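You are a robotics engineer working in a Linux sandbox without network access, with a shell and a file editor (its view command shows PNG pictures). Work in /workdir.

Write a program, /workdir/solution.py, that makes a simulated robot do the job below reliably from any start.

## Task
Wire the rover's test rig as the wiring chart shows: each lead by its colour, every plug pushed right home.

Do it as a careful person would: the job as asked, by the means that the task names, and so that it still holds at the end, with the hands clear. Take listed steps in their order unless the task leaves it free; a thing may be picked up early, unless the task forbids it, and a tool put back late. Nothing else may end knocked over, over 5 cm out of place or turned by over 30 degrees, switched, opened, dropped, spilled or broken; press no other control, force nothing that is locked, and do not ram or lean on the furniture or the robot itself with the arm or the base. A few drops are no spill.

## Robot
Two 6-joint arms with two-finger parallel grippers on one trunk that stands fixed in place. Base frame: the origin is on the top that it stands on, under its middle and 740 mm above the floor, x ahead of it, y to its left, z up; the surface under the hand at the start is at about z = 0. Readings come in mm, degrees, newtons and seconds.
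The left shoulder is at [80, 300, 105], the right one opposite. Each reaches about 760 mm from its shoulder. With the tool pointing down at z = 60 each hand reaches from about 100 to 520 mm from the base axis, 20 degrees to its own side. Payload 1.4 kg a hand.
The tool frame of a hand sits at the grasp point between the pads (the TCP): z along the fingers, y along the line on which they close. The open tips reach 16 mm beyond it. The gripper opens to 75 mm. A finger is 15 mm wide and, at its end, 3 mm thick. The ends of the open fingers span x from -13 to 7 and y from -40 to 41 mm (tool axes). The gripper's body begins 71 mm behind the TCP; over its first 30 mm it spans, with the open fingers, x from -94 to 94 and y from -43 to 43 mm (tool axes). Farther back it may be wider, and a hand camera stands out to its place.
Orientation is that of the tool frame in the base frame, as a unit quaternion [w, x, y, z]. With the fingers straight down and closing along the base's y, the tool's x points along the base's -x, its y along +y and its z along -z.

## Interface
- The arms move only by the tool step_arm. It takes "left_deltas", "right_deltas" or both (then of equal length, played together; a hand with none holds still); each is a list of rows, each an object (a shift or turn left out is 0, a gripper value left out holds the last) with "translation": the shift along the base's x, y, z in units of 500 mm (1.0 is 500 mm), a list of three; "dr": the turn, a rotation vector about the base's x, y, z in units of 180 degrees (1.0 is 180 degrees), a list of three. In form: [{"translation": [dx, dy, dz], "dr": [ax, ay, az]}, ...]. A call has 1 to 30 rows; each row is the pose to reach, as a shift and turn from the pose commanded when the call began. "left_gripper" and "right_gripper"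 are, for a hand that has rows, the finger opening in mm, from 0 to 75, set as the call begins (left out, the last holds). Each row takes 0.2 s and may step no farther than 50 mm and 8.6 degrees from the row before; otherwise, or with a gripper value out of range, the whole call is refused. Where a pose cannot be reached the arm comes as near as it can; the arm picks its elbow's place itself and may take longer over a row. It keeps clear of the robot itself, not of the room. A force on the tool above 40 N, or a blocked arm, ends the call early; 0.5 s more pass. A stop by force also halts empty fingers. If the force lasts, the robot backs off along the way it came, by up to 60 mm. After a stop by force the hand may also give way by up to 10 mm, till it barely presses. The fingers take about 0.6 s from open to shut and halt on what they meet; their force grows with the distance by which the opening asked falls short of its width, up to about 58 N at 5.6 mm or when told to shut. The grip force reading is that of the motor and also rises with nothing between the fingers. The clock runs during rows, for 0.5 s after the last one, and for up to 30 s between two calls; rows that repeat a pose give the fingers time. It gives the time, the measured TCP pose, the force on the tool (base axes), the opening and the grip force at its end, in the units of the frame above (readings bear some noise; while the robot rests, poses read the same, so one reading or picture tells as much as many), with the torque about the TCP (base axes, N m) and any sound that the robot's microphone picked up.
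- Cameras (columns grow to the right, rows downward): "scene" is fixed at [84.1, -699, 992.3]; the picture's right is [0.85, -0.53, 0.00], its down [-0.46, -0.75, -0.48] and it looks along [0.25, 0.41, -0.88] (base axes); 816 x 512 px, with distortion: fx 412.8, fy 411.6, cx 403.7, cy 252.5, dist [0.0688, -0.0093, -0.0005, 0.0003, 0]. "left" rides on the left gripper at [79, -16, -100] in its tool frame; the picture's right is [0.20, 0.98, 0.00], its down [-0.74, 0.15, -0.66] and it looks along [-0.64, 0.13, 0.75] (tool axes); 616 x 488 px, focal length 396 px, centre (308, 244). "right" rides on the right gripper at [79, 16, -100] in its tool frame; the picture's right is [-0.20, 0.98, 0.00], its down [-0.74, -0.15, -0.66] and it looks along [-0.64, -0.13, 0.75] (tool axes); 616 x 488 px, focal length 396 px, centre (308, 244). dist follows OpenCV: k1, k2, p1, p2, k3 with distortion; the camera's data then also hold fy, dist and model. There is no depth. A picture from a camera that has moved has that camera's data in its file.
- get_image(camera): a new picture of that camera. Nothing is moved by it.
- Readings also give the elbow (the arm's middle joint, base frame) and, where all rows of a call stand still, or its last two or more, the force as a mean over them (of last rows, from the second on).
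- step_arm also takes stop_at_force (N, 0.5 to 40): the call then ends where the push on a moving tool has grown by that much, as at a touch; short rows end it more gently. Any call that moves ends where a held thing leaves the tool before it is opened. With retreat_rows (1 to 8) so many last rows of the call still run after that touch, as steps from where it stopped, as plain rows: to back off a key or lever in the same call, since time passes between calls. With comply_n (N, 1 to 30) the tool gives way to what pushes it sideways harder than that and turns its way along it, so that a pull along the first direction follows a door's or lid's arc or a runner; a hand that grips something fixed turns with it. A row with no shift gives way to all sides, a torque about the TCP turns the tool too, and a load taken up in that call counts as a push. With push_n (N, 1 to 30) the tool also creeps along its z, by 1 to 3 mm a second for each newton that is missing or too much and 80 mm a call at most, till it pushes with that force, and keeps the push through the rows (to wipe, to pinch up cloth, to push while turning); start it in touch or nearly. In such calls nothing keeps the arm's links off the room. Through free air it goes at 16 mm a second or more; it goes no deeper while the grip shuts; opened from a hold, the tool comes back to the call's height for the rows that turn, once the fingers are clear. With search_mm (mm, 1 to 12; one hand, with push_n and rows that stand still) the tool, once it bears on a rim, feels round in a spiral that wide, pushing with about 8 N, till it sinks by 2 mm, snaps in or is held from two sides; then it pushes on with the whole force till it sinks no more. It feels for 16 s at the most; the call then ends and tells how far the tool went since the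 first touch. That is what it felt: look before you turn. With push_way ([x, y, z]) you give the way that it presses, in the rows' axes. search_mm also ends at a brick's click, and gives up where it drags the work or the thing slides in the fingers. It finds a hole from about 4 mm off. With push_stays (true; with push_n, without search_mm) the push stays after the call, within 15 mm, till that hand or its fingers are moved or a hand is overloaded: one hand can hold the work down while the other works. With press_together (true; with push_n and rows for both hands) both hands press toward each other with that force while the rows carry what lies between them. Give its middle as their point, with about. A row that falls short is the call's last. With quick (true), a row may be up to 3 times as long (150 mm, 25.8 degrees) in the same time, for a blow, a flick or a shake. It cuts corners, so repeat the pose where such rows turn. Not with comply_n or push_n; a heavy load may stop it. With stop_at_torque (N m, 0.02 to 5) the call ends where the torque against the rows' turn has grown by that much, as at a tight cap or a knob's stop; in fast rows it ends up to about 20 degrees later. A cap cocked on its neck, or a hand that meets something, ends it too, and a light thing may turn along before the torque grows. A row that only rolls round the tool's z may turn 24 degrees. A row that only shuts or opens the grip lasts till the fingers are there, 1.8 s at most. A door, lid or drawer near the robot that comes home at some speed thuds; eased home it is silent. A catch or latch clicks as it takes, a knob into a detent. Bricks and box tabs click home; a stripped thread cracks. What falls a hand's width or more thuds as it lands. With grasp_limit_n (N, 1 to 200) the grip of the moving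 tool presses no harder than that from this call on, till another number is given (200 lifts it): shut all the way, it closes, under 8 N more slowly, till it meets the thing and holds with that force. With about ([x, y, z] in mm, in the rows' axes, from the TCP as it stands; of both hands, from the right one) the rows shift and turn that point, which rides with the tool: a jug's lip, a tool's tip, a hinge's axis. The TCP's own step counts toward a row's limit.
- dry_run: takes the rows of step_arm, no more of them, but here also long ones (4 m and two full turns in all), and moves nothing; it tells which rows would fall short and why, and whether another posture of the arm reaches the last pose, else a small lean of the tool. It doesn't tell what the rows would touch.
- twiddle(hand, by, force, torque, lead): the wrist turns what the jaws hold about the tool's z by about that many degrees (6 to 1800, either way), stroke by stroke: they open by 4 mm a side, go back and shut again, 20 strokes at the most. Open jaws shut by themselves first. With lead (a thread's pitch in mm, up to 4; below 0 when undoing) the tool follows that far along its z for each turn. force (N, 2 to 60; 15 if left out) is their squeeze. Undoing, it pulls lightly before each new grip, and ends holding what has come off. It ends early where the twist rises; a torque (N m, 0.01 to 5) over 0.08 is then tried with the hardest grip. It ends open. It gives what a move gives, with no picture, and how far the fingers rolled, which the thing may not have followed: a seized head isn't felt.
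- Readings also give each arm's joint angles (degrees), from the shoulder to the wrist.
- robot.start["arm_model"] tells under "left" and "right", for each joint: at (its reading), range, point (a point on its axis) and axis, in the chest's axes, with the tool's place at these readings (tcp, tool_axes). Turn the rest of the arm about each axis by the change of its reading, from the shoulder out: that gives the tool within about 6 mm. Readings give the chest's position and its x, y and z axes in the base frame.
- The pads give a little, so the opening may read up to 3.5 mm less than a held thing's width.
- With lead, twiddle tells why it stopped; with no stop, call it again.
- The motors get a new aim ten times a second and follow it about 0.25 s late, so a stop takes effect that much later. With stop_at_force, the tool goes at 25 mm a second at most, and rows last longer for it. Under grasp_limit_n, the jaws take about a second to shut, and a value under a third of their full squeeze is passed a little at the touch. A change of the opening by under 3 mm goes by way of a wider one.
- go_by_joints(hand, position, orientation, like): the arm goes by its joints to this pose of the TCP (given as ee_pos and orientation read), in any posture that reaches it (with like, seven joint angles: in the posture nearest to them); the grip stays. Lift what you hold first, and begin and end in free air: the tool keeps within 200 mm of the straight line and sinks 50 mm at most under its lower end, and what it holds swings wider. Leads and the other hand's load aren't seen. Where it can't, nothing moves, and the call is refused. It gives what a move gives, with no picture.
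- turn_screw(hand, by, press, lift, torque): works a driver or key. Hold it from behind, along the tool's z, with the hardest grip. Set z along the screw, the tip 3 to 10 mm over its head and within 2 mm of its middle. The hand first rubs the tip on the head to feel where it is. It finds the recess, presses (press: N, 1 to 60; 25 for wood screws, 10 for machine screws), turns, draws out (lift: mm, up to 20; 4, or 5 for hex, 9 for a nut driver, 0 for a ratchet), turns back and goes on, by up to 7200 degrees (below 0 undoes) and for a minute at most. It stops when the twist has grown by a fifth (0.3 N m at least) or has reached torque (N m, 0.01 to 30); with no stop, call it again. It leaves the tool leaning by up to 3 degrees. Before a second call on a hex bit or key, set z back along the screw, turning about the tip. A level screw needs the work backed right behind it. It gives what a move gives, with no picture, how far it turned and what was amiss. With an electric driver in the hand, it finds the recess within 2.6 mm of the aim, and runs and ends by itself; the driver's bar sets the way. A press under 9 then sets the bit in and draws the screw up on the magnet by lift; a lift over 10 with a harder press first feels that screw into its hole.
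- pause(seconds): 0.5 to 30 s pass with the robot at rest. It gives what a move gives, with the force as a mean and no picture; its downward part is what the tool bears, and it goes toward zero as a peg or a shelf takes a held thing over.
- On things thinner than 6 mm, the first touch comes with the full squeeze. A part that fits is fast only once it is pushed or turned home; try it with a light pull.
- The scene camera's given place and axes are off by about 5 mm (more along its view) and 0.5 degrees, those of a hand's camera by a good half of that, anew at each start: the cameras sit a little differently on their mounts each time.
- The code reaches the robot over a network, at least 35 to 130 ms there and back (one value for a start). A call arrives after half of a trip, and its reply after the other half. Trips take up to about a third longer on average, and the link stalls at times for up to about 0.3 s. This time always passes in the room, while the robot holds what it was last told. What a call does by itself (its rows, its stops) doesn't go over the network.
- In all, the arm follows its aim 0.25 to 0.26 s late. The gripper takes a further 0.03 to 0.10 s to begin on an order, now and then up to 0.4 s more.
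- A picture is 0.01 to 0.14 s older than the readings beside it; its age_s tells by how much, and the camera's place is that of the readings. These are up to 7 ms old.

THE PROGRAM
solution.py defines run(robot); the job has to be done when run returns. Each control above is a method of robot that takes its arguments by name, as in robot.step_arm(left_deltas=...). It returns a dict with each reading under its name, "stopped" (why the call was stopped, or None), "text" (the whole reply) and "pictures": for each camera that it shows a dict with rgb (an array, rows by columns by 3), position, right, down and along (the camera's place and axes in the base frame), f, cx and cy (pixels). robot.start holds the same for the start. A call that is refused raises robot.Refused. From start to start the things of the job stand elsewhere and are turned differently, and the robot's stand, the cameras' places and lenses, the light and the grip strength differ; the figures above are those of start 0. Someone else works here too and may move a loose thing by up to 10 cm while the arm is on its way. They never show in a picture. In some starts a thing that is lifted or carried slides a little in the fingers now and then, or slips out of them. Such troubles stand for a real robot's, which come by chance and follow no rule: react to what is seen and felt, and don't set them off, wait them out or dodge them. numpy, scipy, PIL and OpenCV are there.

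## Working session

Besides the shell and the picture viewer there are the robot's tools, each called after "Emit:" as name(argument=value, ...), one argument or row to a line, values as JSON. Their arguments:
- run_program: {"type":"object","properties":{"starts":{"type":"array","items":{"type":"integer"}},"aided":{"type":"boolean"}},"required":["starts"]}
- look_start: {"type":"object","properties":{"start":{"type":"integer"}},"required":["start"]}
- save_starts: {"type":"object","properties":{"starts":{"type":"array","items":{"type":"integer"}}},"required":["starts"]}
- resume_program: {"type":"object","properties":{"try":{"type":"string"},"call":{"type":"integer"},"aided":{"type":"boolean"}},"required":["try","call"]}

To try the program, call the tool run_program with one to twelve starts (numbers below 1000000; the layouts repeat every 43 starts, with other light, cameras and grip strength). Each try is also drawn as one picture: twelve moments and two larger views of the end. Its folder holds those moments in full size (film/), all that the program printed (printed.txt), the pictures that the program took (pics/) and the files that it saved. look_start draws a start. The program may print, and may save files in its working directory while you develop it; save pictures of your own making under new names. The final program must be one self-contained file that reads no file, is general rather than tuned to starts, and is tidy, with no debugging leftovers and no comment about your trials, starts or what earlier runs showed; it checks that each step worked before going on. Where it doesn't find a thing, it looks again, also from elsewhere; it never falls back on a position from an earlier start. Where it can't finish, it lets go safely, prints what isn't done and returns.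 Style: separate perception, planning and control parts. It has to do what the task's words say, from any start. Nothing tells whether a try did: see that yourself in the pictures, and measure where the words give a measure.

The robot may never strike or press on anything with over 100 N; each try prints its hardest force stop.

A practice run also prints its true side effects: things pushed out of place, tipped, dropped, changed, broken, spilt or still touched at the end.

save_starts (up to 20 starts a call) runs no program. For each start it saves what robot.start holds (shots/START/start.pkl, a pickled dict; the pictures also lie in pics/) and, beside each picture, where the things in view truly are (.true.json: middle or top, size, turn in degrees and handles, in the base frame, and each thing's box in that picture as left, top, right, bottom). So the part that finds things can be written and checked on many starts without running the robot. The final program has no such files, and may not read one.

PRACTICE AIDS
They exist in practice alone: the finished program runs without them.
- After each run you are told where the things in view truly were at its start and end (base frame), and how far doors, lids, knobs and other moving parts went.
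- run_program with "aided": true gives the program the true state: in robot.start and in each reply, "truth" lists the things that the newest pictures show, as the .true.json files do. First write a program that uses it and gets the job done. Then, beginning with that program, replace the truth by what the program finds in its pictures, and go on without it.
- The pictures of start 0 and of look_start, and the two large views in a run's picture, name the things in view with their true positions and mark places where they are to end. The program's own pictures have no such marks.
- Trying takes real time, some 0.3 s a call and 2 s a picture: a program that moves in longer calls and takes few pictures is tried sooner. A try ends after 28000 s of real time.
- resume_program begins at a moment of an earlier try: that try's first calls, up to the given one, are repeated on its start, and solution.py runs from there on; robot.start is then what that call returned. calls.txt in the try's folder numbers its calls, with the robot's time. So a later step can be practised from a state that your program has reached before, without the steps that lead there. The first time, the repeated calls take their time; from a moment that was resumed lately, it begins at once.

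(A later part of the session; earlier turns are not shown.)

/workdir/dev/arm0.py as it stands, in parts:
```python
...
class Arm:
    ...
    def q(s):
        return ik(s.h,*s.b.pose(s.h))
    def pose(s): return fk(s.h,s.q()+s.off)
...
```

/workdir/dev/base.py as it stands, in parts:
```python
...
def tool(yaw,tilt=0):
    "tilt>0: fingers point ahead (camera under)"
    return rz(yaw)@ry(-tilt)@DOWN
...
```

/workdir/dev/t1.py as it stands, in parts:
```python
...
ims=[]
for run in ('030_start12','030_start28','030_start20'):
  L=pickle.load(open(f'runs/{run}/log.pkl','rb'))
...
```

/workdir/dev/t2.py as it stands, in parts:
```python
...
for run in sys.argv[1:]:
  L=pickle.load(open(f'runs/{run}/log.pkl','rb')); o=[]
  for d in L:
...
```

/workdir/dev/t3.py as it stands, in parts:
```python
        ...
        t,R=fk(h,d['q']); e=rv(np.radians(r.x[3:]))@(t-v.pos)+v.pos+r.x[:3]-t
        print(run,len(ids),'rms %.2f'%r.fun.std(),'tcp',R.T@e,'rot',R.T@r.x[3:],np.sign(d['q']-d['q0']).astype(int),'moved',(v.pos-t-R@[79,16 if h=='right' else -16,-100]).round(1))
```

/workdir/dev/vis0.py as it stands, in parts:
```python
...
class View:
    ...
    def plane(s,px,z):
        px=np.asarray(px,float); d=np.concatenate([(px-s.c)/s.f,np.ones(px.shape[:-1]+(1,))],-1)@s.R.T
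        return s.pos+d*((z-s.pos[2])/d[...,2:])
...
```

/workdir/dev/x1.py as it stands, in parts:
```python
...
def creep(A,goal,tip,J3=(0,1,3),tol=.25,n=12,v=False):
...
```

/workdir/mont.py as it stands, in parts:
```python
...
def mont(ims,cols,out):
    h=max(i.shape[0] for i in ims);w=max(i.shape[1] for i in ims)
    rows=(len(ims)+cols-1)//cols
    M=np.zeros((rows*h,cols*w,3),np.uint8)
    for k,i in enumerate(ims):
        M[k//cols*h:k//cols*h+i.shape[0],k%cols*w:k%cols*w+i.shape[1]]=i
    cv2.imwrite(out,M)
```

View /workdir/v/m.png

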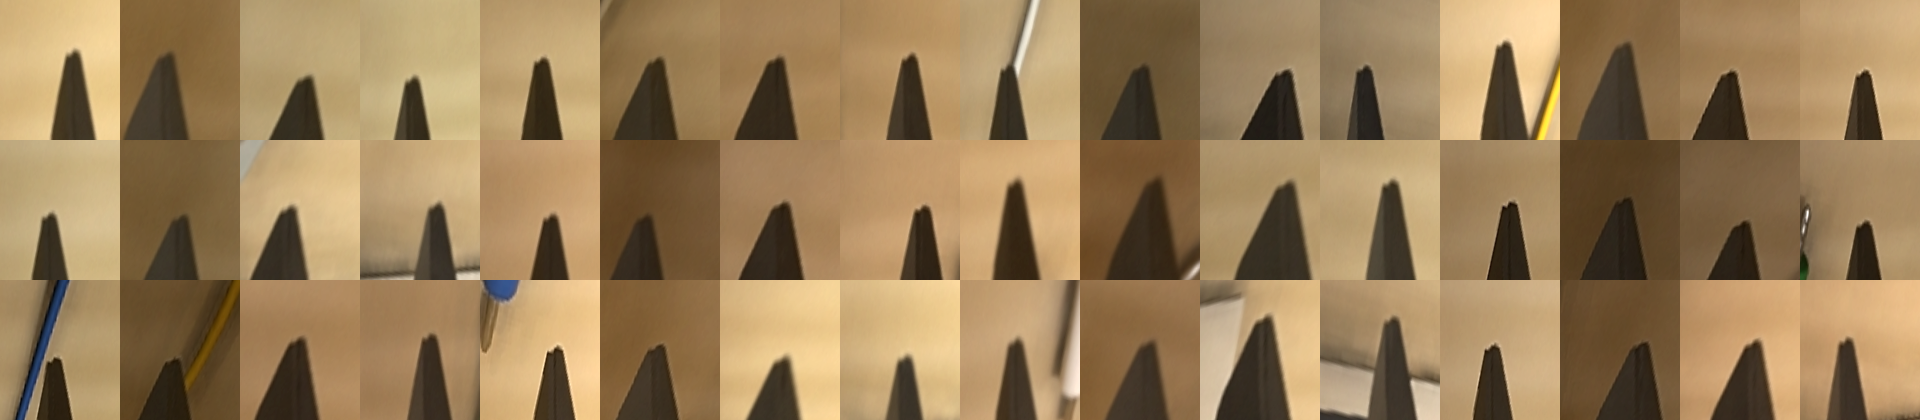

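```bash
cd /workdir; cat > src/10_geometry.py <<'E'
"""Wire the rover's test rig as its chart shows.

The arm nearest the rig picks a plug up where it lies, swivels it in a light grip against
the rig's edge until it points along the fingers, aims it with the hand camera and pushes it
home. The other arm only brings leads within reach. The soft arms are calibrated on the
rig's sockets and labels as the work goes on.

Lengths are in mm, angles in degrees, forces in N.
"""
from dataclasses import dataclass
from itertools import product

import cv2
import numpy as np
from scipy.optimize import least_squares
from scipy.spatial.transform import Rotation

# ======================================================================================
# Geometry
# ======================================================================================

UP = np.array([0., 0., 1.])
ORIGIN = np.zeros(3)
FINGERS_DOWN = np.diag([-1., 1., -1.])


def vec(*values):
    return np.array(values, float)


def norm(v):
    return float(np.linalg.norm(v))


def unit(v):
    return np.asarray(v, float) / max(norm(v), 1e-9)


def sin(angle):
    return np.sin(np.radians(angle))


def cos(angle):
    return np.cos(np.radians(angle))


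def angle_of(y, x):
    return np.degrees(np.arctan2(y, x))


def wrap(angle):
    return (angle + 180) % 360 - 180


def heading(v):
    return float(angle_of(v[1], v[0]))


def level(yaw):
    """The level unit vector with this heading."""
    return vec(cos(yaw), sin(yaw), 0)


def rot_x(angle):
    c, s = cos(angle), sin(angle)
    return np.array([[1, 0, 0], [0, c, -s], [0, s, c]])


def rot_y(angle):
    c, s = cos(angle), sin(angle)
    return np.array([[c, 0, s], [0, 1, 0], [-s, 0, c]])


def rot_z(angle):
    c, s = cos(angle), sin(angle)
    return np.array([[c, -s, 0], [s, c, 0], [0, 0, 1]])


def rot(turn):
    """The matrix of a rotation vector."""
    return cv2.Rodrigues(np.radians(np.asarray(turn, float)))[0]


def turn_of(matrix):
    """The rotation vector of a matrix."""
    return Rotation.from_matrix(matrix).as_rotvec(degrees=True)


def hand_axes(yaw, tilt):
    """Tool axes with the camera facing along yaw and the fingers tilted ahead from straight down."""
    return rot_z(yaw) @ rot_y(-tilt) @ FINGERS_DOWN


@dataclass
class Pose:
    """A frame: its origin and its axes as columns."""
    p: np.ndarray
    R: np.ndarray

    @classmethod
    def placing(cls, point, place, axes):
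        """The pose with these axes that has its own `point` at `place`."""
        return cls(np.asarray(place, float) - axes @ point, axes)

    def __matmul__(self, other):
        return Pose(self.at(other.p), self.R @ other.R)

    def at(self, points):
        return np.asarray(points, float) @ self.R.T + self.p

    def local(self, points):
        return (np.asarray(points, float) - self.p) @ self.R

    def inverse(self):
        return Pose(self.local(ORIGIN), self.R.T)

    def shifted(self, shift):
        return Pose(self.p + shift, self.R)

    def towards(self, other, share, about=ORIGIN):
        """A pose on the way to another, on which the point `about` goes straight."""
        axes = rot(turn_of(other.R @ self.R.T) * share) @ self.R
        return Pose.placing(about, self.at(about) * (1 - share) + other.at(about) * share, axes)


E
cat > src/20_kinematics.py <<'E'
# ======================================================================================
# The robot's build
# ======================================================================================

SIDES = ("left", "right")
MIRROR = {"left": -1, "right": 1}
FOOT = {"left": vec(60, 300, 0), "right": vec(60, -300, 0)}
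SHOULDER = vec(20, 0, 105)
UPPER_ARM = vec(0, 0, 264)
FOREARM = vec(245, 0, 60)
WRIST_DROP = 74
WRIST_TO_TCP = vec(44, 0, 166.3)
JOINT_MIN = vec(-148, -88, 2, -88, 2, -118)
JOINT_MAX = vec(173, 118, 175, 88, 178, 118)
STIFFNESS = vec(80, 80, 80, 10, 10, 10)          # N m per radian
FINGER_APEX = vec(5, 1.2, 15.3)                  # as the camera sees it; y from the pad's face
FINGER_HULL = np.array([[6, 0, 16], [6, 3, 16], [-8, 0, 16], [-8, 3, 16], [6, 8, -16], [6, 23, -50],
                        [6, 0, -72], [6, 24, -72], [-60, 0, -40], [-60, 18, -40]], float)


def skeleton(side, q):
    """Shoulder, elbow, forearm's end and wrist, and the tool's pose, at these joint angles."""
    m = MIRROR[side]
    turret = rot_z(m * q[0])
    shoulder = FOOT[side] + turret @ SHOULDER
    elbow = shoulder + turret @ rot_y(q[1]) @ UPPER_ARM
    knuckle = elbow + turret @ rot_y(q[1] + q[2] - 90) @ FOREARM
    hang = turret @ rot_y(q[1] + q[2] + q[3] - 180)
    wrist = knuckle - WRIST_DROP * hang[:, 2]
    axes = hang @ rot_x(m * (90 - q[4])) @ rot_z(-m * q[5]) @ FINGERS_DOWN
    return np.array([shoulder, elbow, knuckle, wrist]), Pose(wrist + axes @ WRIST_TO_TCP, axes)


def forward(side, q):
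    return skeleton(side, q)[1]


def inverse(side, pose):
    """The elbow-up joint angles for a tool pose, whatever their limits; None if it is too far."""
    m = MIRROR[side]
    wrist = pose.at(-WRIST_TO_TCP) - FOOT[side]
    azimuth = heading(wrist)
    axes = rot_z(-azimuth) @ pose.R
    lean = np.degrees(np.arcsin(np.clip(axes[1, 2], -1, 1)))
    pitch = angle_of(-axes[0, 2], -axes[2, 2])
    roll = heading((rot_x(-lean) @ rot_y(-pitch) @ axes @ FINGERS_DOWN)[:, 0])
    out = norm(wrist[:2]) + WRIST_DROP * sin(pitch) - SHOULDER[0]
    up = wrist[2] + WRIST_DROP * cos(pitch) - SHOULDER[2]
    span, upper, fore = np.hypot(out, up), norm(UPPER_ARM), norm(FOREARM)
    if not 20 < span < upper + fore:
        return None
    line = angle_of(out, up)
    shoulder = line - np.degrees(np.arccos((upper ** 2 + span ** 2 - fore ** 2) / (2 * upper * span)))
    slope = line + np.degrees(np.arccos((fore ** 2 + span ** 2 - upper ** 2) / (2 * fore * span)))
    elbow = slope - angle_of(FOREARM[0], FOREARM[2]) + 90 - shoulder
    return vec(m * azimuth, shoulder, elbow, pitch - shoulder - elbow + 180, 90 - m * lean, -m * roll)


def jacobian(side, q, point):
    """How a point of the tool moves with each joint, in mm per degree."""
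    here = forward(side, q).at(point)
    return np.array([(forward(side, q + step).at(point) - here) / 0.01 for step in np.eye(6) * 0.01]).T


def tool_reading(reply, side):
    w, x, y, z = reply[side + "_orientation"]
    return Pose(vec(*reply[side + "_ee_pos"]), Rotation.from_quat([x, y, z, w]).as_matrix())


def camera_reading(picture):
    axes = np.array([picture["right"], picture["down"], picture["along"]], float).T
    return Pose(vec(*picture["position"]), Rotation.from_matrix(axes).as_matrix())


E
cat > src/30_view.py <<'E'
# ======================================================================================
# Perception: pictures
# ======================================================================================

class View:
    """A hand camera's picture, with the tool's pose and the camera's place on the tool."""

    def __init__(self, picture, side, joints, mount, opening):
        self.rgb = picture["rgb"].astype(np.float32)
        self.grey = self.rgb.mean(axis=2)
        self.f = picture["f"]
        self.centre = vec(picture["cx"], picture["cy"]) - 0.5
        self.side, self.joints, self.mount, self.opening = side, joints, mount, opening
        self.tool = forward(side, joints)
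        self.clear = self._beside_hand()

    @property
    def camera(self):
        return self.tool @ self.mount

    def project(self, points, camera=None):
        seen = (camera or self.camera).local(points)
        return seen[..., :2] / np.maximum(seen[..., 2:], 1) * self.f + self.centre

    def rays(self, pixels, camera=None):
        flat = (np.asarray(pixels, float) - self.centre) / self.f
        return np.concatenate([flat, np.ones_like(flat[..., :1])], axis=-1) @ (camera or self.camera).R.T

    def on_level(self, pixels, height):
        """Where the pixels' rays meet a level plane."""
        eye, rays = self.camera.p, self.rays(pixels)
        return eye + rays * (height - eye[2]) / np.minimum(rays[..., 2:], -1e-3)

    def sample(self, image, points, camera=None):
        """The image's values at a grid of points; zero outside the picture."""
        pixels = np.clip(self.project(points, camera), -9, 9999).astype(np.float32)
        return cv2.remap(image, pixels[..., 0], pixels[..., 1], cv2.INTER_LINEAR)

    def _beside_hand(self):
        """One where the picture shows the room, zero where it shows the gripper."""
        mask = np.ones(self.grey.shape, np.float32)
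        parts = [(FINGER_HULL + vec(0, self.opening / 2, 0)) * vec(1, way, 1) for way in (-1, 1)]
        fingers = [part[:, :][rows] for part in parts for rows in ([0, 1, 2, 3, 4, 8], [0, 4, 5, 6, 7, 8, 9])]
        palm = np.array([[x, y, z] for x in (8, -95) for y in (-45, 45) for z in (-58, -90)], float)
        for part in fingers + [palm]:
            outline = np.clip(self.project(part, self.mount), -2000, 2000).astype(np.int32)
            cv2.fillConvexPoly(mask, cv2.convexHull(outline), 0)
        return mask


def grid(first, second, height=0.):
    """Level points in rows of `second` and columns of `first`."""
    a, b = np.meshgrid(first, second)
    return np.stack([a, b, np.full_like(a, height, dtype=float)], axis=-1)


def peaks(score, radius, count, least):
    """Columns and rows of the highest local maxima."""
    tops = (score >= cv2.dilate(score, np.ones((2 * radius + 1,) * 2, np.uint8))) & (score > least)
    rows, cols = np.nonzero(tops)
    best = np.argsort(-score[rows, cols])[:count]
    return list(zip(cols[best], rows[best]))


def fine_peak(score, col, row):
    """A peak's column and row to a fraction of a cell."""
    def vertex(three):
        if len(three) < 3:
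            return 0
        return np.clip(0.5 * (three[0] - three[2]) / (three[0] - 2 * three[1] + three[2] - 1e-9), -1, 1)
    return vec(col + vertex(score[row, max(col - 1, 0):col + 2]), row + vertex(score[max(row - 1, 0):row + 2, col]))


def measure_mount(views):
    """The camera's true place on the tool, from the open fingers' tips in a few pictures."""
    view = views[0]
    brightest = np.max([v.grey for v in views], axis=0)
    across, along = np.arange(-12, 12, 0.2), np.arange(14, -14, -0.2)
    tips, pixels = [], []
    for way in (-1, 1):
        tip = (FINGER_APEX + vec(0, view.opening / 2, 0)) * vec(1, way, 1)
        points = tip + grid(across, along)[..., [2, 0, 1]]
        patch = view.sample(brightest, points, view.mount)
        finger = patch < (np.median(patch[:20]) + np.percentile(patch[-20:], 10)) / 2
        widths = finger.sum(axis=1)
        top = len(widths) - int(np.argmax(widths[::-1] < 5))
        if not 10 < top < len(widths) - 10:
            return view.mount
        tips.append(tip)
        pixels.append(view.project(points[top, int(np.nonzero(finger[top + 5])[0].mean())], view.mount))
    fit = least_squares(lambda shift: np.r_[
        (view.project(tips, view.mount.shifted(shift)) - pixels).ravel(), shift / 6], ORIGIN)
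    return view.mount.shifted(fit.x) if norm(fit.x) < 12 else view.mount


E
cat > dev/u3.py <<'E'
import glob,pickle,sys; sys.path.insert(0,'/workdir'); from mont import mont
for f in sorted(glob.glob('src/*.py')): exec(open(f).read())
np.set_printoptions(precision=2,suppress=True,linewidth=200)
ims=[];O={'left':[],'right':[]}
for s in range(43):
    S=pickle.load(open(f'shots/{s}/start.pkl','rb'))
    for h in SIDES:
        t=tool_reading(S,h); m=t.inverse()@camera_reading(S['pictures'][h]); v=View(S['pictures'][h],h,inverse(h,t),m,S[h+'_gripper_width'])
        m2=measure_mount([v]); O[h].append(np.r_[m2.p-m.p,m2.p]); v=View(S['pictures'][h],h,inverse(h,t),m2,S[h+'_gripper_width'])
        if s in(0,3,12):
            im=np.ascontiguousarray(v.rgb[:,:,::-1].astype('u1')); cv2.drawContours(im,cv2.findContours((v.clear<.5).astype('u1'),0,1)[0],-1,(0,255,0)); ims.append(im)
for h in O: print(h,np.median(O[h],0),np.std(O[h],0),np.abs(O[h]).max(0)[:3],(np.abs(np.array(O[h])[:,:3]).sum(1)==0).sum())
mont(ims,3,'v/m.png')
E
python3 dev/u3.py
```

```text
left [   0.      0.      0.     78.3   -16.51 -100.17] [2.7  1.76 3.06 2.54 1.86 3.  ] [7.39 4.15 7.29] 8
right [  -0.72    0.      0.02   78.     16.16 -100.47] [2.5  1.84 3.02 2.47 1.87 3.04] [7.99 5.54 7.51] 8
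```

View /workdir/v/m.png

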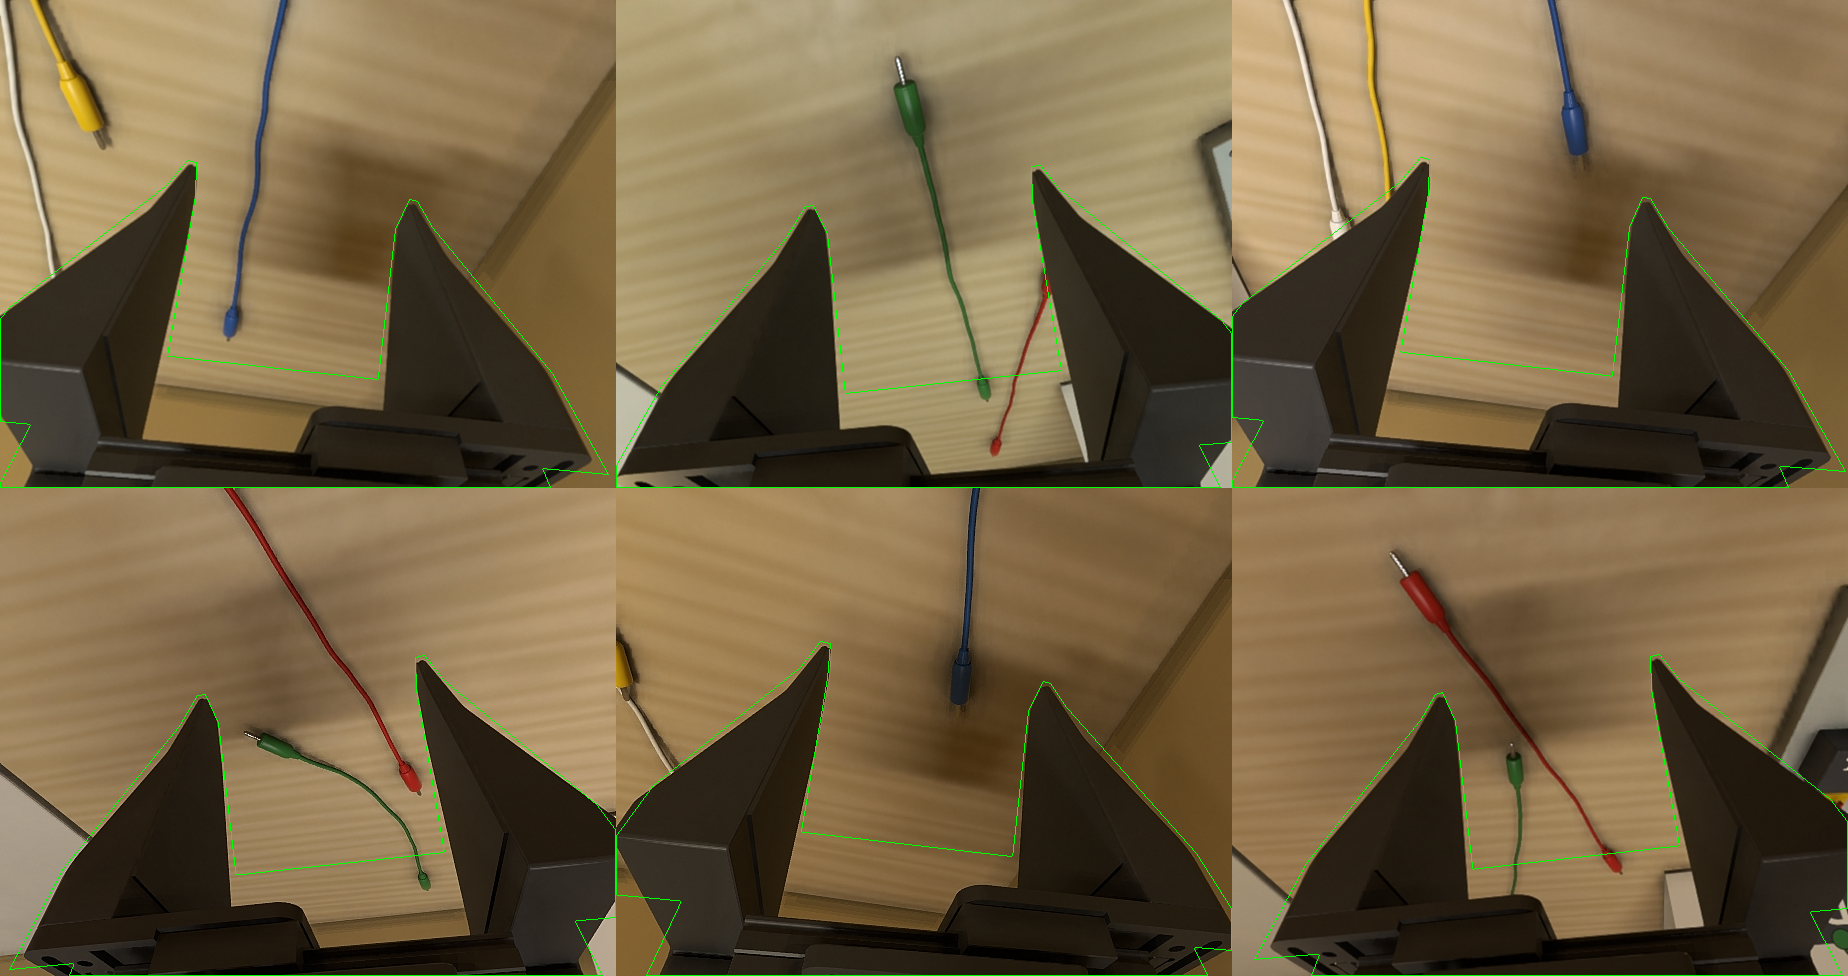

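```bash
cd /workdir; python3 - <<'E'
s=open('src/30_view.py').read()
s=s.replace("fingers = [part[:, :][rows] for","fingers = [part[rows] for")
s=s.replace("""        palm = np.array([[x, y, z] for x in (8, -95) for y in (-45, 45) for z in (-58, -90)], float)
""","""        palm = np.array([[8, y, z] for y in (-70, 70) for z in (-63, -95)], float)
""")
open('src/30_view.py','w').write(s)
E
cat > src/32_rig.py <<'E'
# ======================================================================================
# Perception: the rig
# ======================================================================================
# The rig's frame lies on the table under the hub's middle socket: x along the hub from A
# to E, y from the hub to the devices.

TOP = 39.5
PLATE_TOP = 15.5
PLATE_HALF, PLATE_FRONT, PLATE_BACK = 170, -41, 160
HUB_HALF, HUB_FRONT, HUB_BACK = 95, -28, 15
SOCKETS = np.array([[(i - 2) * pitch, row, TOP] for pitch, row in ((36, 0), (66, 82)) for i in range(5)])
SOCKET_NAMES = ("A", "B", "C", "D", "E", "LEFT MOTOR", "RANGE SENSOR", "TILT SENSOR", "LIGHT STRIP", "RIGHT MOTOR")
LABELS = np.array([s + vec(0, -17, 0) for s in SOCKETS[:5]]
                  + [s + vec(half, -17, 0) for s in SOCKETS[5:] for half in (-9, 9)])
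MARKS = np.vstack([SOCKETS, LABELS])
RING_RADIUS = 2.55
CELL = 0.5
LABEL_GRID = grid(np.arange(-9, 9.1, CELL), np.arange(-8, 8.1, CELL))


def ring_score(grey):
    """How much each cell of a top view looks like the middle of a socket's bright ring."""
    def mean(image, weights):
        return cv2.filter2D(image, -1, (weights / weights.sum()).astype(np.float32))
    cells = grid(*[np.arange(-7, 7.1, CELL)] * 2)
    radius, angle = np.linalg.norm(cells, axis=2), angle_of(cells[..., 1], cells[..., 0])
    light = np.log(grey + 12)
    contrasts = []
    for middle in range(0, 360, 45):
        sector = np.clip(1 - np.abs(wrap(angle - middle)) / 45, 0, 1)
        contrasts.append(mean(light, sector * np.exp(-((radius - RING_RADIUS) / 0.5) ** 2))
                         - mean(light, sector * np.exp(-((radius - 4.6) / 0.7) ** 2)))
    around = 1. * ((radius > 4.3) & (radius < 6.5))
    clutter = np.sqrt(np.maximum(mean(light ** 2, around) - mean(light, around) ** 2, 0))
    return np.sort(contrasts, axis=0)[:4].mean(axis=0) - 2 * clutter


def ring_middle(view, rig, spot):
    """A ring's middle in the rig's frame, refined from a spot near it."""
    cells = grid(*[np.arange(-30, 31) * 0.2] * 2)
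    radius = np.linalg.norm(cells, axis=2)[8:-8, 8:-8]
    ring = np.exp(-((radius - RING_RADIUS) / 0.55) ** 2) - 0.5 * np.exp(-((radius - 3.8) / 0.55) ** 2)
    light = np.log(view.sample(view.grey, rig.at(spot + cells)) + 12)
    match = cv2.matchTemplate(light, (ring - ring.mean()).astype(np.float32), cv2.TM_CCORR)
    return spot + np.r_[(fine_peak(match, *cv2.minMaxLoc(match)[3]) - 8) * 0.2, 0]


def consensus(candidates, tolerance):
    """The largest set of (mark, spot) candidates that one shift, turn and slight scaling explains."""
    if len(candidates) < 3:
        return []
    index = np.array([mark for mark, _ in candidates])
    model = MARKS[index, 0] + 1j * MARKS[index, 1]
    seen = np.array([complex(*spot[:2]) for _, spot in candidates])
    a, b = np.nonzero(np.triu(np.abs(model[:, None] - model) > 30))
    factor = (seen[b] - seen[a]) / (model[b] - model[a])
    sound = (np.abs(np.abs(factor) - 1) < 0.15) & (np.abs(np.angle(factor, deg=True)) < 50)
    if not sound.any():
        return []
    miss = np.abs(seen[a[sound], None] + factor[sound, None] * (model - model[a[sound], None]) - seen)
    best = miss[np.argmax(np.clip(1 - (miss / tolerance) ** 2, 0, 1).sum(axis=1))]
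    return list({index[i]: candidates[i] for i in np.argsort(-best) if best[i] < tolerance}.values())


class RigMarks:
    """Finds the socket rings, and the printed labels once it has seen them."""

    def __init__(self):
        self.labels = {}

    def learn(self, view, rig):
        """Keep each label's look from the sharpest picture that shows it whole."""
        for i, middle in enumerate(LABELS):
            points = rig.at(middle + LABEL_GRID)
            if view.sample(view.clear, points).min() < 1:
                continue
            area = abs(cv2.contourArea(view.project(points[[0, 0, -1, -1], [0, -1, -1, 0]]).astype(np.float32)))
            if area > self.labels.get(i, (0, None))[0]:
                self.labels[i] = area, view.sample(view.grey, points)

    def find(self, view, rig, reach):
        """The marks seen within `reach` of where they are expected: their indices and pixels."""
        us, vs = np.arange(-165 - reach, 165 + reach, CELL), np.arange(-32 - reach, 95 + reach, CELL)
        cells = grid(us, vs, TOP)
        grey, clear = (view.sample(image, rig.at(cells)) for image in (view.grey, view.clear))
        rings = [cells[row, col] for col, row in peaks(ring_score(grey) * (clear > 0.99), 8, 20, 0.05)]
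        candidates = [(i, spot) for i, socket in enumerate(SOCKETS) for spot in rings if norm(spot - socket) < reach]
        half = np.array(LABEL_GRID.shape[1::-1]) // 2
        for i, (_, label) in self.labels.items():
            middle = np.round((LABELS[i, :2] - cells[0, 0, :2]) / CELL).astype(int)
            low = middle - half - int(reach / CELL)
            high = middle + half + int(reach / CELL) + 1
            match = cv2.matchTemplate(grey[low[1]:high[1], low[0]:high[0]], label, cv2.TM_CCOEFF_NORMED)
            for col, row in peaks(match, 8, 1 if reach < 20 else 4, 0.8 if reach < 20 else 0.6):
                spot = cells[0, 0] + np.r_[(fine_peak(match, col, row) + low + half) * CELL, 0]
                if view.sample(view.clear, rig.at(spot + LABEL_GRID)).mean() > 0.97:
                    candidates.append((len(SOCKETS) + i, spot))
        found = consensus(candidates, 2 if reach < 20 else 5)
        spots = [ring_middle(view, rig, spot) if i < len(SOCKETS) else spot for i, spot in found]
        return np.array([i for i, _ in found], int), view.project(rig.at(np.reshape(spots, (-1, 3))))


class Calibration:
    """A Kalman filter over the rig's pose and over what lies between each arm's readings and its tool."""

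    OFFSET, SLACK, FOOT_SHIFT, FOOT_TURN, TOOL_SHIFT, TOOL_TURN = (
        slice(0, 6), slice(6, 12), slice(12, 15), slice(15, 18), slice(18, 21), slice(21, 24))
    ARM_SPREAD = np.r_[2, 1.5, 2, 2.5, 2.5, 3, [0.15] * 6, [5] * 3, [0.7] * 3, [2.5] * 3, [0.4] * 3]
    RIG_SPREAD = vec(150, 150, 30)
    ARM = {"left": np.arange(3, 27), "right": np.arange(27, 51)}
    PIXEL_NOISE = 0.3

    def __init__(self):
        self.state = np.zeros(51)
        self.covariance = np.diag(np.r_[self.RIG_SPREAD, self.ARM_SPREAD, self.ARM_SPREAD] ** 2)
        self.last_joints = {side: np.zeros(6) for side in SIDES}

    @property
    def rig(self):
        return self._rig(self.state)

    def free_rig(self, guess=None):
        """Forget how well the rig's pose is known."""
        if guess is not None:
            self.state[:3] = guess.p[0], guess.p[1], heading(guess.R[:, 0])
        self.covariance[:3] = self.covariance[:, :3] = 0
        self.covariance[:3, :3] = np.diag(self.RIG_SPREAD ** 2)

    def tool(self, side, joints, state=None):
        """The tool's true pose at these joint readings."""
        foot, offset, tool = self._errors(side, self.state if state is None else state)
        return foot @ forward(side, joints + offset) @ tool

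    def joints(self, side, pose):
        """The joint readings at which the tool truly has this pose, or None."""
        foot, offset, tool = self._errors(side, self.state)
        q = inverse(side, foot.inverse() @ pose @ tool.inverse())
        return None if q is None else q - offset

    def update(self, view, marks, pixels):
        """Take in the marks seen in a picture; tell whether they made sense."""
        used = np.r_[0, 1, 2, self.ARM[view.side]]
        state, covariance = self._aged(view)

        def predict(x):
            camera = self.tool(view.side, view.joints, x) @ view.mount
            return view.project(self._rig(x).at(MARKS[marks]), camera).ravel()

        x, noise = state.copy(), np.full(2 * len(marks), self.PIXEL_NOISE)
        for step in range(5):
            expected = predict(x)
            miss = pixels.ravel() - expected
            if step > 1:
                noise = self.PIXEL_NOISE * np.maximum(1, np.linalg.norm(miss.reshape(-1, 2), axis=1) / 0.6).repeat(2)
            slope = np.zeros((len(miss), len(x)))
            slope[:, used] = np.array([(predict(x + 0.01 * np.eye(len(x))[i]) - expected) / 0.01 for i in used]).T
            gain = covariance @ slope.T @ np.linalg.inv(slope @ covariance @ slope.T + np.diag(noise ** 2))
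            x = state + gain @ (miss + slope @ (x - state))
        change = (x - state)[used]
        surprise = change @ np.linalg.solve(covariance[np.ix_(used, used)], change)
        if np.median(np.abs(pixels.ravel() - predict(x))) > 1 or surprise > 150:
            return False
        self.state, self.covariance = x, covariance - gain @ slope @ covariance
        self.last_joints[view.side] = view.joints
        return True

    def _aged(self, view):
        """The estimate before a picture: the joints' slack is drawn anew as they move, and the rig may creep."""
        slack = self.ARM[view.side][self.SLACK]
        kept = np.ones(len(self.state))
        kept[slack] = 0.9 * np.exp(-np.abs(view.joints - self.last_joints[view.side]) / 2)
        fresh = np.zeros(len(self.state))
        fresh[slack] = (1 - kept[slack] ** 2) * self.ARM_SPREAD[self.SLACK] ** 2
        fresh[:3] = vec(0.3, 0.3, 0.1) ** 2
        return self.state * kept, self.covariance * np.outer(kept, kept) + np.diag(fresh)

    @staticmethod
    def _rig(state):
        return Pose(vec(state[0], state[1], 0), rot_z(state[2]))

    def _errors(self, side, state):
        x = state[self.ARM[side]]
        foot = Pose.placing(FOOT[side], FOOT[side] + x[self.FOOT_SHIFT], rot(x[self.FOOT_TURN]))
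        return foot, x[self.OFFSET] + x[self.SLACK], Pose(x[self.TOOL_SHIFT], rot(x[self.TOOL_TURN]))


E
cat > dev/lib.py <<'E'
import glob,pickle,sys,time,json; sys.path.insert(0,'/workdir'); from mont import mont
for f in sorted(glob.glob('/workdir/src/*.py')): exec(compile(open(f).read(),f,'exec'))
np.set_printoptions(precision=2,suppress=True,linewidth=200)
def bgr(v,g=1.): return np.ascontiguousarray(np.clip(v.rgb[:,:,::-1]*g,0,255).astype('u1'))
E
cat > dev/u4.py <<'E'
exec(open('/workdir/dev/lib.py').read())
for run in ('030_start12','030_start28','030_start20'):
    L=pickle.load(open(f'runs/{run}/log.pkl','rb')); S=pickle.load(open(f'shots/{run[9:]}/start.pkl','rb'))
    if run.endswith('12'): print(L[0].keys())
    h=L[0]['h']; given=tool_reading(S,h).inverse()@camera_reading(S['pictures'][h])
    mk=lambda pic,m,w: View(pic,h,inverse(h,camera_reading(pic)@given.inverse()),m,w)
    mount=measure_mount([mk(S['pictures'][h],given,75)]); cal=Calibration(); M=RigMarks(); cal.free_rig(Pose(vec(270,FOOT[h][1]*.6,0),rot_z(-90))); first=True; res=[]
    for k,d in enumerate(L):
        t=time.time(); v=mk(d['pic'],mount,0); v.tool=cal.tool(h,v.joints); before=cal.rig.inverse()@v.tool; r=[]
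        for reach in ((150,10) if first else (30,10) if k<8 else (10,)):
            m,px=M.find(v,cal.rig,reach)
            if len(m)>=(7 if first else 3): r.append((len(m),cal.update(v,m,px))); v.tool=cal.tool(h,v.joints); first=False
        if not r: print(k,'none',len(m)); continue
        e=v.project(cal.rig.at(MARKS[m]))-px; after=cal.rig.inverse()@v.tool
        if k<8: M.learn(v,cal.rig)
        else:
            for i,p in zip(m,px): res.append(np.r_[i,(cal.rig.local(v.on_level(p,TOP))-MARKS[i])[:2],(lambda d:d[:2]/-d[2])(v.rays(p)@cal.rig.R)])
        if k<12 or k%8==0: print(k,r,(m<10).sum(),'rms %.2f'%e.std(),after.p-before.p,turn_of(after.R@before.R.T),'%.1fs'%(time.time()-t))
    res=np.array(res); print(cal.state[:3],L[0]['rig']['centre'],L[0]['rig']['yaw'],cal.state[cal.ARM[h]])
    for nm,s in (('ring',res[:,0]<10),('label',res[:,0]>=10)): print(nm,res[s,1:3].mean(0),res[s,1:3].std(0),'dz',np.polyfit(res[s,4],res[s,2],1)[0])
E
python3 dev/u4.py
```

```text
dict_keys(['h', 'cmd', 'q', 'q0', 'pic', 'rig', 'last'])
0 [(9, True), (9, True)] 9 rms 0.02 [-22.89   0.26   1.56] [-0.02 -1.08  9.55] 2.1s
1 [(13, True), (13, True)] 7 rms 0.02 [-2.53 -1.22  0.17] [-0.16  0.23  0.64] 1.0s
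2 [(14, True), (14, True)] 6 rms 0.14 [-2.1  -1.94 -0.86] [ 0.44 -0.11 -0.31] 0.9s
3 [(13, True), (13, True)] 7 rms 0.11 [-0.72 -0.    0.72] [ 0.25 -0.09  0.1 ] 1.0s
4 [(13, True), (13, True)] 6 rms 0.11 [ 2.28 -1.45 -1.77] [-0.3   0.18 -0.14] 1.0s
5 [(18, True), (19, True)] 9 rms 0.12 [-0.65 -0.78 -0.92] [-0.18 -0.2   0.05] 0.8s
6 [(18, True), (18, True)] 8 rms 0.15 [ 0.82  2.99 -0.01] [ 0.59  0.02 -0.4 ] 0.9s
7 [(21, True), (21, True)] 9 rms 0.12 [-1.75 -2.86  1.26] [-0.36  0.27  0.6 ] 0.8s
8 [(14, True)] 6 rms 0.11 [ 0.89  0.4  -0.52] [-0.15  0.07 -0.6 ] 0.3s
9 [(14, True)] 5 rms 0.12 [-0.9  -0.11  0.21] [ 0.2  -0.22  0.68] 0.4s
10 [(18, True)] 7 rms 0.10 [ 1.19 -0.57  0.03] [-0.11 -0.16 -0.07] 0.4s
11 [(18, True)] 7 rms 0.10 [-0.37  2.07 -0.54] [ 0.04  0.32 -0.69] 0.4s
16 [(13, True)] 6 rms 0.11 [1.82 1.51 0.17] [ 0.17 -0.12 -0.37] 0.4s
24 [(14, True)] 5 rms 0.09 [0.52 1.   0.13] [ 0.12 -0.22  0.23] 0.5s
32 [(21, True)] 9 rms 0.12 [ 1.84  1.48 -0.32] [ 0.09 -0.29 -0.56] 0.3s
40 [(18, True)] 8 rms 0.11 [-0.26 -0.93 -0.51] [-0.22 -0.1  -0.03] 0.4s
48 [(15, True)] 6 rms 0.10 [-0.52  0.26  0.53] [ 0.1   0.07 -0.15] 0.4s
[ 283.55 -196.74  -97.72] [339.0, -196.0, 22.0] -96.0 [-1.03  0.4  -0.59  0.23  0.7  -3.3  -0.13 -0.07 -0.04  0.04  0.13 -0.11  0.02  0.03 -3.28 -0.21 -0.39 -0.1   0.3  -0.86 -1.5  -0.14 -0.02 -0.05]
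ring [0.01 0.02] [0.11 0.04] dz 0.04873961118470413
label [-0.01 -0.01] [0.1  0.06] dz -0.04621191763550526
0 [(7, True), (7, True)] 7 rms 0.02 [25.86 13.22  0.4 ] [ 0.45  0.18 13.84] 1.7s
1 [(13, True), (13, True)] 6 rms 0.02 [ 1.87 -1.59  0.19] [-0.06 -0.13 -0.64] 0.8s
2 [(12, True), (12, True)] 6 rms 0.14 [-4.26 -1.34 -1.33] [ 0.3  -0.34  0.48] 0.9s
3 [(14, True), (14, True)] 6 rms 0.11 [1.2  0.44 0.76] [ 0.3   0.04 -0.17] 0.8s
4 [(15, True), (15, True)] 8 rms 0.13 [-1.08 -0.64 -0.28] [ 0.46 -0.51 -0.25] 0.8s
5 [(20, True), (18, True)] 8 rms 0.15 [ 1.2  -0.33 -0.43] [ 0.12  0.2  -0.17] 0.8s
6 [(16, True), (15, True)] 8 rms 0.12 [-1.67  2.17  0.16] [ 0.47 -0.11  0.48] 0.7s
7 [(18, True), (18, True)] 9 rms 0.06 [ 2.07 -1.3   0.68] [-0.2  -0.26 -0.54] 0.7s
8 [(13, True)] 6 rms 0.08 [-2.04  0.17 -0.33] [-0.09  0.2   0.63] 0.3s
9 [(14, True)] 6 rms 0.12 [0.27 0.4  0.11] [ 0.1   0.23 -0.61] 0.3s
10 [(19, True)] 8 rms 0.11 [ 0.49 -0.68  0.06] [-0.13 -0.1   0.02] 0.3s
11 [(16, True)] 7 rms 0.10 [-0.48  0.51 -0.37] [ 0.07 -0.25  0.59] 0.3s
16 [(14, True)] 7 rms 0.18 [-1.22  0.39 -0.87] [-0.09 -0.05  0.32] 0.4s
24 [(12, True)] 7 rms 0.14 [ 1.45  0.7  -0.3 ] [ 0.06  0.06 -0.55] 0.5s
32 [(14, True)] 5 rms 0.12 [-1.38 -0.93 -1.24] [-0.28 -0.02  0.71] 0.3s
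40 [(14, True)] 7 rms 0.14 [-0.5  -0.58 -0.42] [-0.24  0.14  0.03] 0.3s
48 [(12, True)] 5 rms 0.13 [-0.45  0.21  0.6 ] [0.16 0.05 0.06] 0.4s
[ 270.06  222.27 -102.17] [327.0, 216.0, 22.0] -101.0 [ 0.6   0.51 -0.41 -0.42 -0.32  2.09 -0.14  0.02  0.06  0.01  0.08 -0.07  0.   -0.03 -3.21  0.22 -0.73 -0.06  0.56 -0.5  -0.57 -0.09 -0.24 -0.03]
ring [0.02 0.01] [0.12 0.06] dz 0.05078941833752012
label [-0.01 -0.01] [0.12 0.07] dz -0.06991903060337384
0 [(8, True), (10, True)] 10 rms 0.03 [ -8.18 -44.59  -1.51] [ 3.78  1.78 -0.32] 1.9s
1 [(24, True), (24, True)] 10 rms 0.03 [-0.35 -0.05  0.38] [-0.18 -0.26  0.51] 0.8s
2 [(12, True), (12, True)] 5 rms 0.16 [-2.56  1.22  0.55] [-0.48  0.48 -0.33] 0.8s
3 [(14, True), (14, True)] 7 rms 0.10 [-0.93 -0.06  0.21] [ 0.19 -0.12  0.19] 0.7s
4 [(11, True), (11, True)] 4 rms 0.05 [ 1.97 -1.36 -0.77] [-0.18 -0.34 -0.24] 0.7s
5 [(19, True), (19, True)] 9 rms 0.09 [-0.93 -0.75 -0.88] [-0.02 -0.07  0.17] 0.7s
6 [(18, True), (17, True)] 8 rms 0.12 [1.4  2.24 0.86] [ 0.45  0.02 -0.49] 0.8s
7 [(19, True), (19, True)] 9 rms 0.10 [-1.73 -1.81  0.53] [-0.23  0.2   0.48] 0.8s
8 [(13, True)] 5 rms 0.10 [ 0.78  0.98 -0.11] [ 0.06  0.02 -0.47] 0.3s
9 [(13, True)] 5 rms 0.12 [-0.75 -0.32 -0.38] [-0.02 -0.18  0.48] 0.4s
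10 [(18, True)] 7 rms 0.09 [ 0.45 -0.44  0.01] [-0.05 -0.1  -0.  ] 0.3s
11 [(18, True)] 7 rms 0.11 [0.61 1.08 0.16] [-0.    0.2  -0.47] 0.5s
16 [(12, True)] 6 rms 0.11 [ 0.51 -0.18 -0.62] [-0.01  0.18 -0.17] 0.4s
24 [(14, True)] 6 rms 0.06 [1.84 0.85 0.13] [ 0.12 -0.17 -0.36] 0.4s
32 [(12, True)] 5 rms 0.09 [ 0.85 -0.96  0.24] [-0.1  -0.26 -0.1 ] 0.4s
40 [(16, True)] 7 rms 0.10 [-0.59  0.02  0.21] [-0.06  0.02  0.  ] 0.4s
48 [(16, True)] 7 rms 0.12 [-0.08  0.66  0.22] [ 0.08 -0.11  0.  ] 0.3s
[ 326.48 -187.75  -87.68] [372.0, -185.0, 22.0] -88.0 [-0.37 -0.1  -0.03 -3.44 -1.34 -2.6  -0.1  -0.    0.01  0.1  -0.08  0.07 -0.01  0.01 -0.63 -0.06  0.01 -0.04  1.47 -0.41 -1.51  0.09  0.12 -0.04]
ring [ 0.01 -0.  ] [0.11 0.04] dz 0.04426748129450624
label [-0.  0.] [0.09 0.05] dz -0.03878040460043478
```

```bash
cd /workdir; sed -i 's/\[0.15\] \* 6/[0.22] * 6/' src/32_rig.py; cat > src/60_arm.py <<'E'
# ======================================================================================
# Control: the arms
# ======================================================================================

class Setback(Exception):
    """A step that did not work out; the job looks again and tries anew."""


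class Link:
    """The robot, with its latest readings and the sounds heard so far."""

    def __init__(self, robot):
        self.robot = robot
        self.reply = robot.start
        self.sounds = []

    def call(self, control, **arguments):
        self.reply = getattr(self.robot, control)(**arguments)
        self.sounds += [line for line in self.reply["text"].splitlines() if "heard" in line]
        return self.reply

    def count(self, sound):
        return sum(line.count(sound) for line in self.sounds)


class Arm:
    """Moves one arm through true poses, leading each joint by the lag that its friction causes."""

    LAG = vec(0.4, 0.9, 0.95, 1.0, 0.9, 0.75)
    ROW_SHIFT, ROW_TURN, ROWS = 40, 7.5, 30

    def __init__(self, link, side, calibration):
        self.link, self.side, self.calibration = link, side, calibration
        start = link.robot.start
        self.given_mount = tool_reading(start, side).inverse() @ camera_reading(start["pictures"][side])
        self.mount = self.given_mount
        self.lag = {1: self.LAG.copy(), -1: self.LAG.copy()}
        self.command = None
        self.yield_here()

    @property
    def joints(self):
        return inverse(self.side, tool_reading(self.link.reply, self.side))

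    @property
    def pose(self):
        return self.calibration.tool(self.side, self.joints)

    @property
    def opening(self):
        return self.link.reply[self.side + "_gripper_width"]

    @property
    def squeeze(self):
        return self.link.reply[self.side + "_finger_force"]

    def joints_for(self, pose):
        q = self.calibration.joints(self.side, pose)
        if q is None:
            raise Setback("a pose is out of reach")
        return q

    def look(self):
        picture = self.link.robot.get_image(camera=self.side)["pictures"][self.side]
        joints = inverse(self.side, camera_reading(picture) @ self.given_mount.inverse())
        view = View(picture, self.side, joints, self.mount, self.opening)
        view.tool = self.calibration.tool(self.side, joints)
        return view

    def yield_here(self):
        """Make the pose that the arm is in the commanded one."""
        reply, self.command = self.link.reply, self.joints
        self.link.call("go_by_joints", hand=self.side, position=list(reply[self.side + "_ee_pos"]),
                       orientation=list(reply[self.side + "_orientation"]))

    def play(self, commands, opening=None, **options):
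        """Send joint commands, a row for each at the least."""
        rows = []
        for start, end in zip([self.command] + commands, commands):
            rows += self._rows_between(start, end)
        for first in range(0, len(rows), self.ROWS):
            batch = rows[first:first + self.ROWS]
            arguments = {self.side + "_deltas": self._deltas(batch), **options}
            if opening is not None:
                arguments[self.side + "_gripper"] = opening
            reply = self.link.call("step_arm", **arguments)
            self.command = batch[-1]
            if reply["stopped"] or "out of reach" in reply["text"]:
                self.yield_here()
                raise Setback(f"the {self.side} arm was stopped: {reply['stopped'] or 'out of reach'}")

    def rest(self, rows=2, opening=None, **options):
        self.play([self.command] * rows, opening, **options)

    def follow(self, targets, **options):
        """Go through joint readings."""
        q = self.joints
        lead = np.clip(self.command - q, -self.lag[-1], self.lag[1])
        commands = []
        for target in targets:
            moved = np.abs(target - q) > 0.08
            lead = np.where(moved, self.lead(np.sign(target - q)), lead)
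            q = np.where(moved, target, q)
            commands.append(target + lead)
        self.play(commands + commands[-1:], **options)

    def lead(self, senses):
        return np.where(senses > 0, self.lag[1], -self.lag[-1])

    def line(self, goal, about=ORIGIN, step=25, **options):
        """Go straight, by `step` a row."""
        start = self.pose
        count = 1 + int(max(norm(goal.at(about) - start.at(about)) / step, norm(turn_of(goal.R @ start.R.T)) / 6))
        self.follow([self.joints_for(start.towards(goal, (i + 1) / count, about)) for i in range(count)], **options)

    def settle(self, goal, about=ORIGIN, within=1.2):
        """Take out what the last move fell short by."""
        target = self.joints_for(goal)
        for _ in range(3):
            if norm(self.pose.at(about) - goal.at(about)) < within:
                return
            miss = target - self.joints
            taut = (self.command - self.joints) * np.sign(miss) > 0.5 * self.LAG
            command = np.where(taut, self.command + miss, target + 0.8 * self.lead(np.sign(miss)))
            self.play([np.where(np.abs(miss) < 0.1, self.command, command)] * 2)

    def loading(self, point, force):
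        """The command beyond the joints' readings that presses a point of the tool on with this force."""
        torque = np.degrees(jacobian(self.side, self.joints, point)).T @ force / 1000
        return np.degrees(torque / STIFFNESS)

    def _rows_between(self, start, end):
        count = 1
        while True:
            joints = [start + (end - start) * i / count for i in range(count + 1)]
            poses = [forward(self.side, q) for q in joints]
            worst = max(max(norm(b.p - a.p) / self.ROW_SHIFT, norm(turn_of(b.R @ a.R.T)) / self.ROW_TURN)
                        for a, b in zip(poses, poses[1:]))
            if worst <= 1:
                return joints[1:]
            count = int(count * worst) + 1

    def _deltas(self, rows):
        start = forward(self.side, self.command)
        return [{"translation": list((pose.p - start.p) / 500), "dr": list(turn_of(pose.R @ start.R.T) / 180)}
                for pose in (forward(self.side, q) for q in rows)]


E
cat > dev/hooks.py <<'E'

# ---------------------------------------------------------------- development hooks
import pickle, os, time as _time
np.set_printoptions(precision=1,suppress=True,linewidth=220)
class Dev:
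    n=0; views=[]; truth=[]; link=None; calls=0
def say(*a): print(f'[{Dev.calls}]',*a)
class Spy:
    def __init__(s,r): s._r=r; s.start=r.start; s.Refused=r.Refused
    def __getattr__(s,k):
        f=getattr(s._r,k)
        def g(**a):
            Dev.calls+=1; r=f(**a)
            if k=='get_image': Dev.truth=r.get('truth') or []
            for l in r.get('text','').splitlines():
                if k!='dry_run' and ('heard' in l or 'reach' in l): say('   !',l[:200])
            if r.get('stopped'): say('   ! stopped',r['stopped'])
            return r
        return g
_look=Arm.look
def look(self):
    v=_look(self); import traceback
    d=dict(rgb=cv2.imencode('.png',v.rgb.astype('u1'))[1],f=v.f,centre=v.centre,side=v.side,joints=v.joints,mount=(v.mount.p,v.mount.R),opening=v.opening,
           tool=(v.tool.p,v.tool.R),state=self.calibration.state.copy(),truth=Dev.truth,who=[f.name for f in traceback.extract_stack()[-5:-1]],call=Dev.calls)
    os.makedirs('views',exist_ok=True); pickle.dump(d,open(f'views/{Dev.calls:04d}.pkl','wb')); return v
Arm.look=look
def true_plugs(col,cal=None):
    out=[]
    for t in Dev.truth:
        if t['name']==col+' jack plug':
            a,b=t['yaw']+90,t['tilt']; out.append((vec(*t['centre']),vec(sin(b)*cos(a),sin(b)*sin(a),cos(b))))
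    return out
E
cat > dev/f1.py <<'E'
def register(arm,cal,M,view,reaches=(30,10),least=3):
    ok=False
    for reach in reaches:
        m,px=M.find(view,cal.rig,reach)
        if len(m)>=least and cal.update(view,m,px): ok=True; view.tool=cal.tool(view.side,view.joints)
    return ok
def setup(robot,side,y):
    link=Link(Spy(robot)); cal=Calibration(); A=Arm(link,side,cal); M=RigMarks(); cal.free_rig(Pose(vec(280,y,0),rot_z(-90))); V=[]
    for k,(u,v,z,yaw,tilt) in enumerate([(0,40,160,0,0),(-50,40,130,-25,10),(50,60,130,25,-10),(0,30,90,0,25)]):
        g=Pose(cal.rig.at(vec(u,v,z)),cal.rig.R@hand_axes(90+yaw,tilt)); A.follow([A.joints_for(g)]); v=A.look(); V.append(v)
    A.mount=measure_mount(V); say('mount',A.mount.p-A.given_mount.p)
    for k,v in enumerate(V):
        v.mount=A.mount; v.tool=cal.tool(side,v.joints); say(register(A,cal,M,v,(150,10) if k==0 else (30,10))); M.learn(v,cal.rig)
    say(cal.state[:3],cal.state[cal.ARM[side]][:6])
    return link,cal,A,M
def run(robot):
    link,cal,A,M=setup(robot,'right',-190); tip=vec(12,0,38); np.set_printoptions(precision=2)
    for sock,senses in ((1,vec(1,-1,1,1,1,1)),(7,vec(-1,-1,-1,-1,-1,-1)),(9,vec(1,1,1,1,1,1))):
        g=Pose.placing(tip,cal.rig.at(SOCKETS[sock]+vec(0,0,8)),cal.rig.R@hand_axes(90,20)); A.line(g.shifted(UP*20),about=tip); A.line(g,about=tip); say('line',A.pose.at(tip)-g.at(tip)); A.settle(g,tip); say('settle',A.pose.at(tip)-g.at(tip))
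        for back,n in ((.6,2),(1.,4)):
            lead=A.lead(senses)
            for k in range(7):
                t=A.joints_for(g); c=t+lead; pre=t-senses*back+A.lead(-senses); mid=t-senses*back+lead
                A.play([pre,pre]+[mid+(c-mid)*i/n for i in range(n+1)]+[c]); v=A.look(); e0=v.tool.at(tip)-g.at(tip); register(A,cal,M,v,(10,))
                say(sock,back,'pred',e0,'true',v.tool.at(tip)-g.at(tip),'lag',(c-v.joints)*senses); lead=c-v.joints
E
cat > mk.sh <<'E'
#!/bin/bash
# mk.sh dev files... : development build; no arguments: the clean program
cd /workdir; if [ $# -gt 0 ]; then cat src/*.py dev/hooks.py "$@" > solution.py; else cat src/*.py > solution.py; fi; python3 -m py_compile solution.py
E
chmod +x mk.sh; ./mk.sh dev/f1.py
```

```text
(no output)
```

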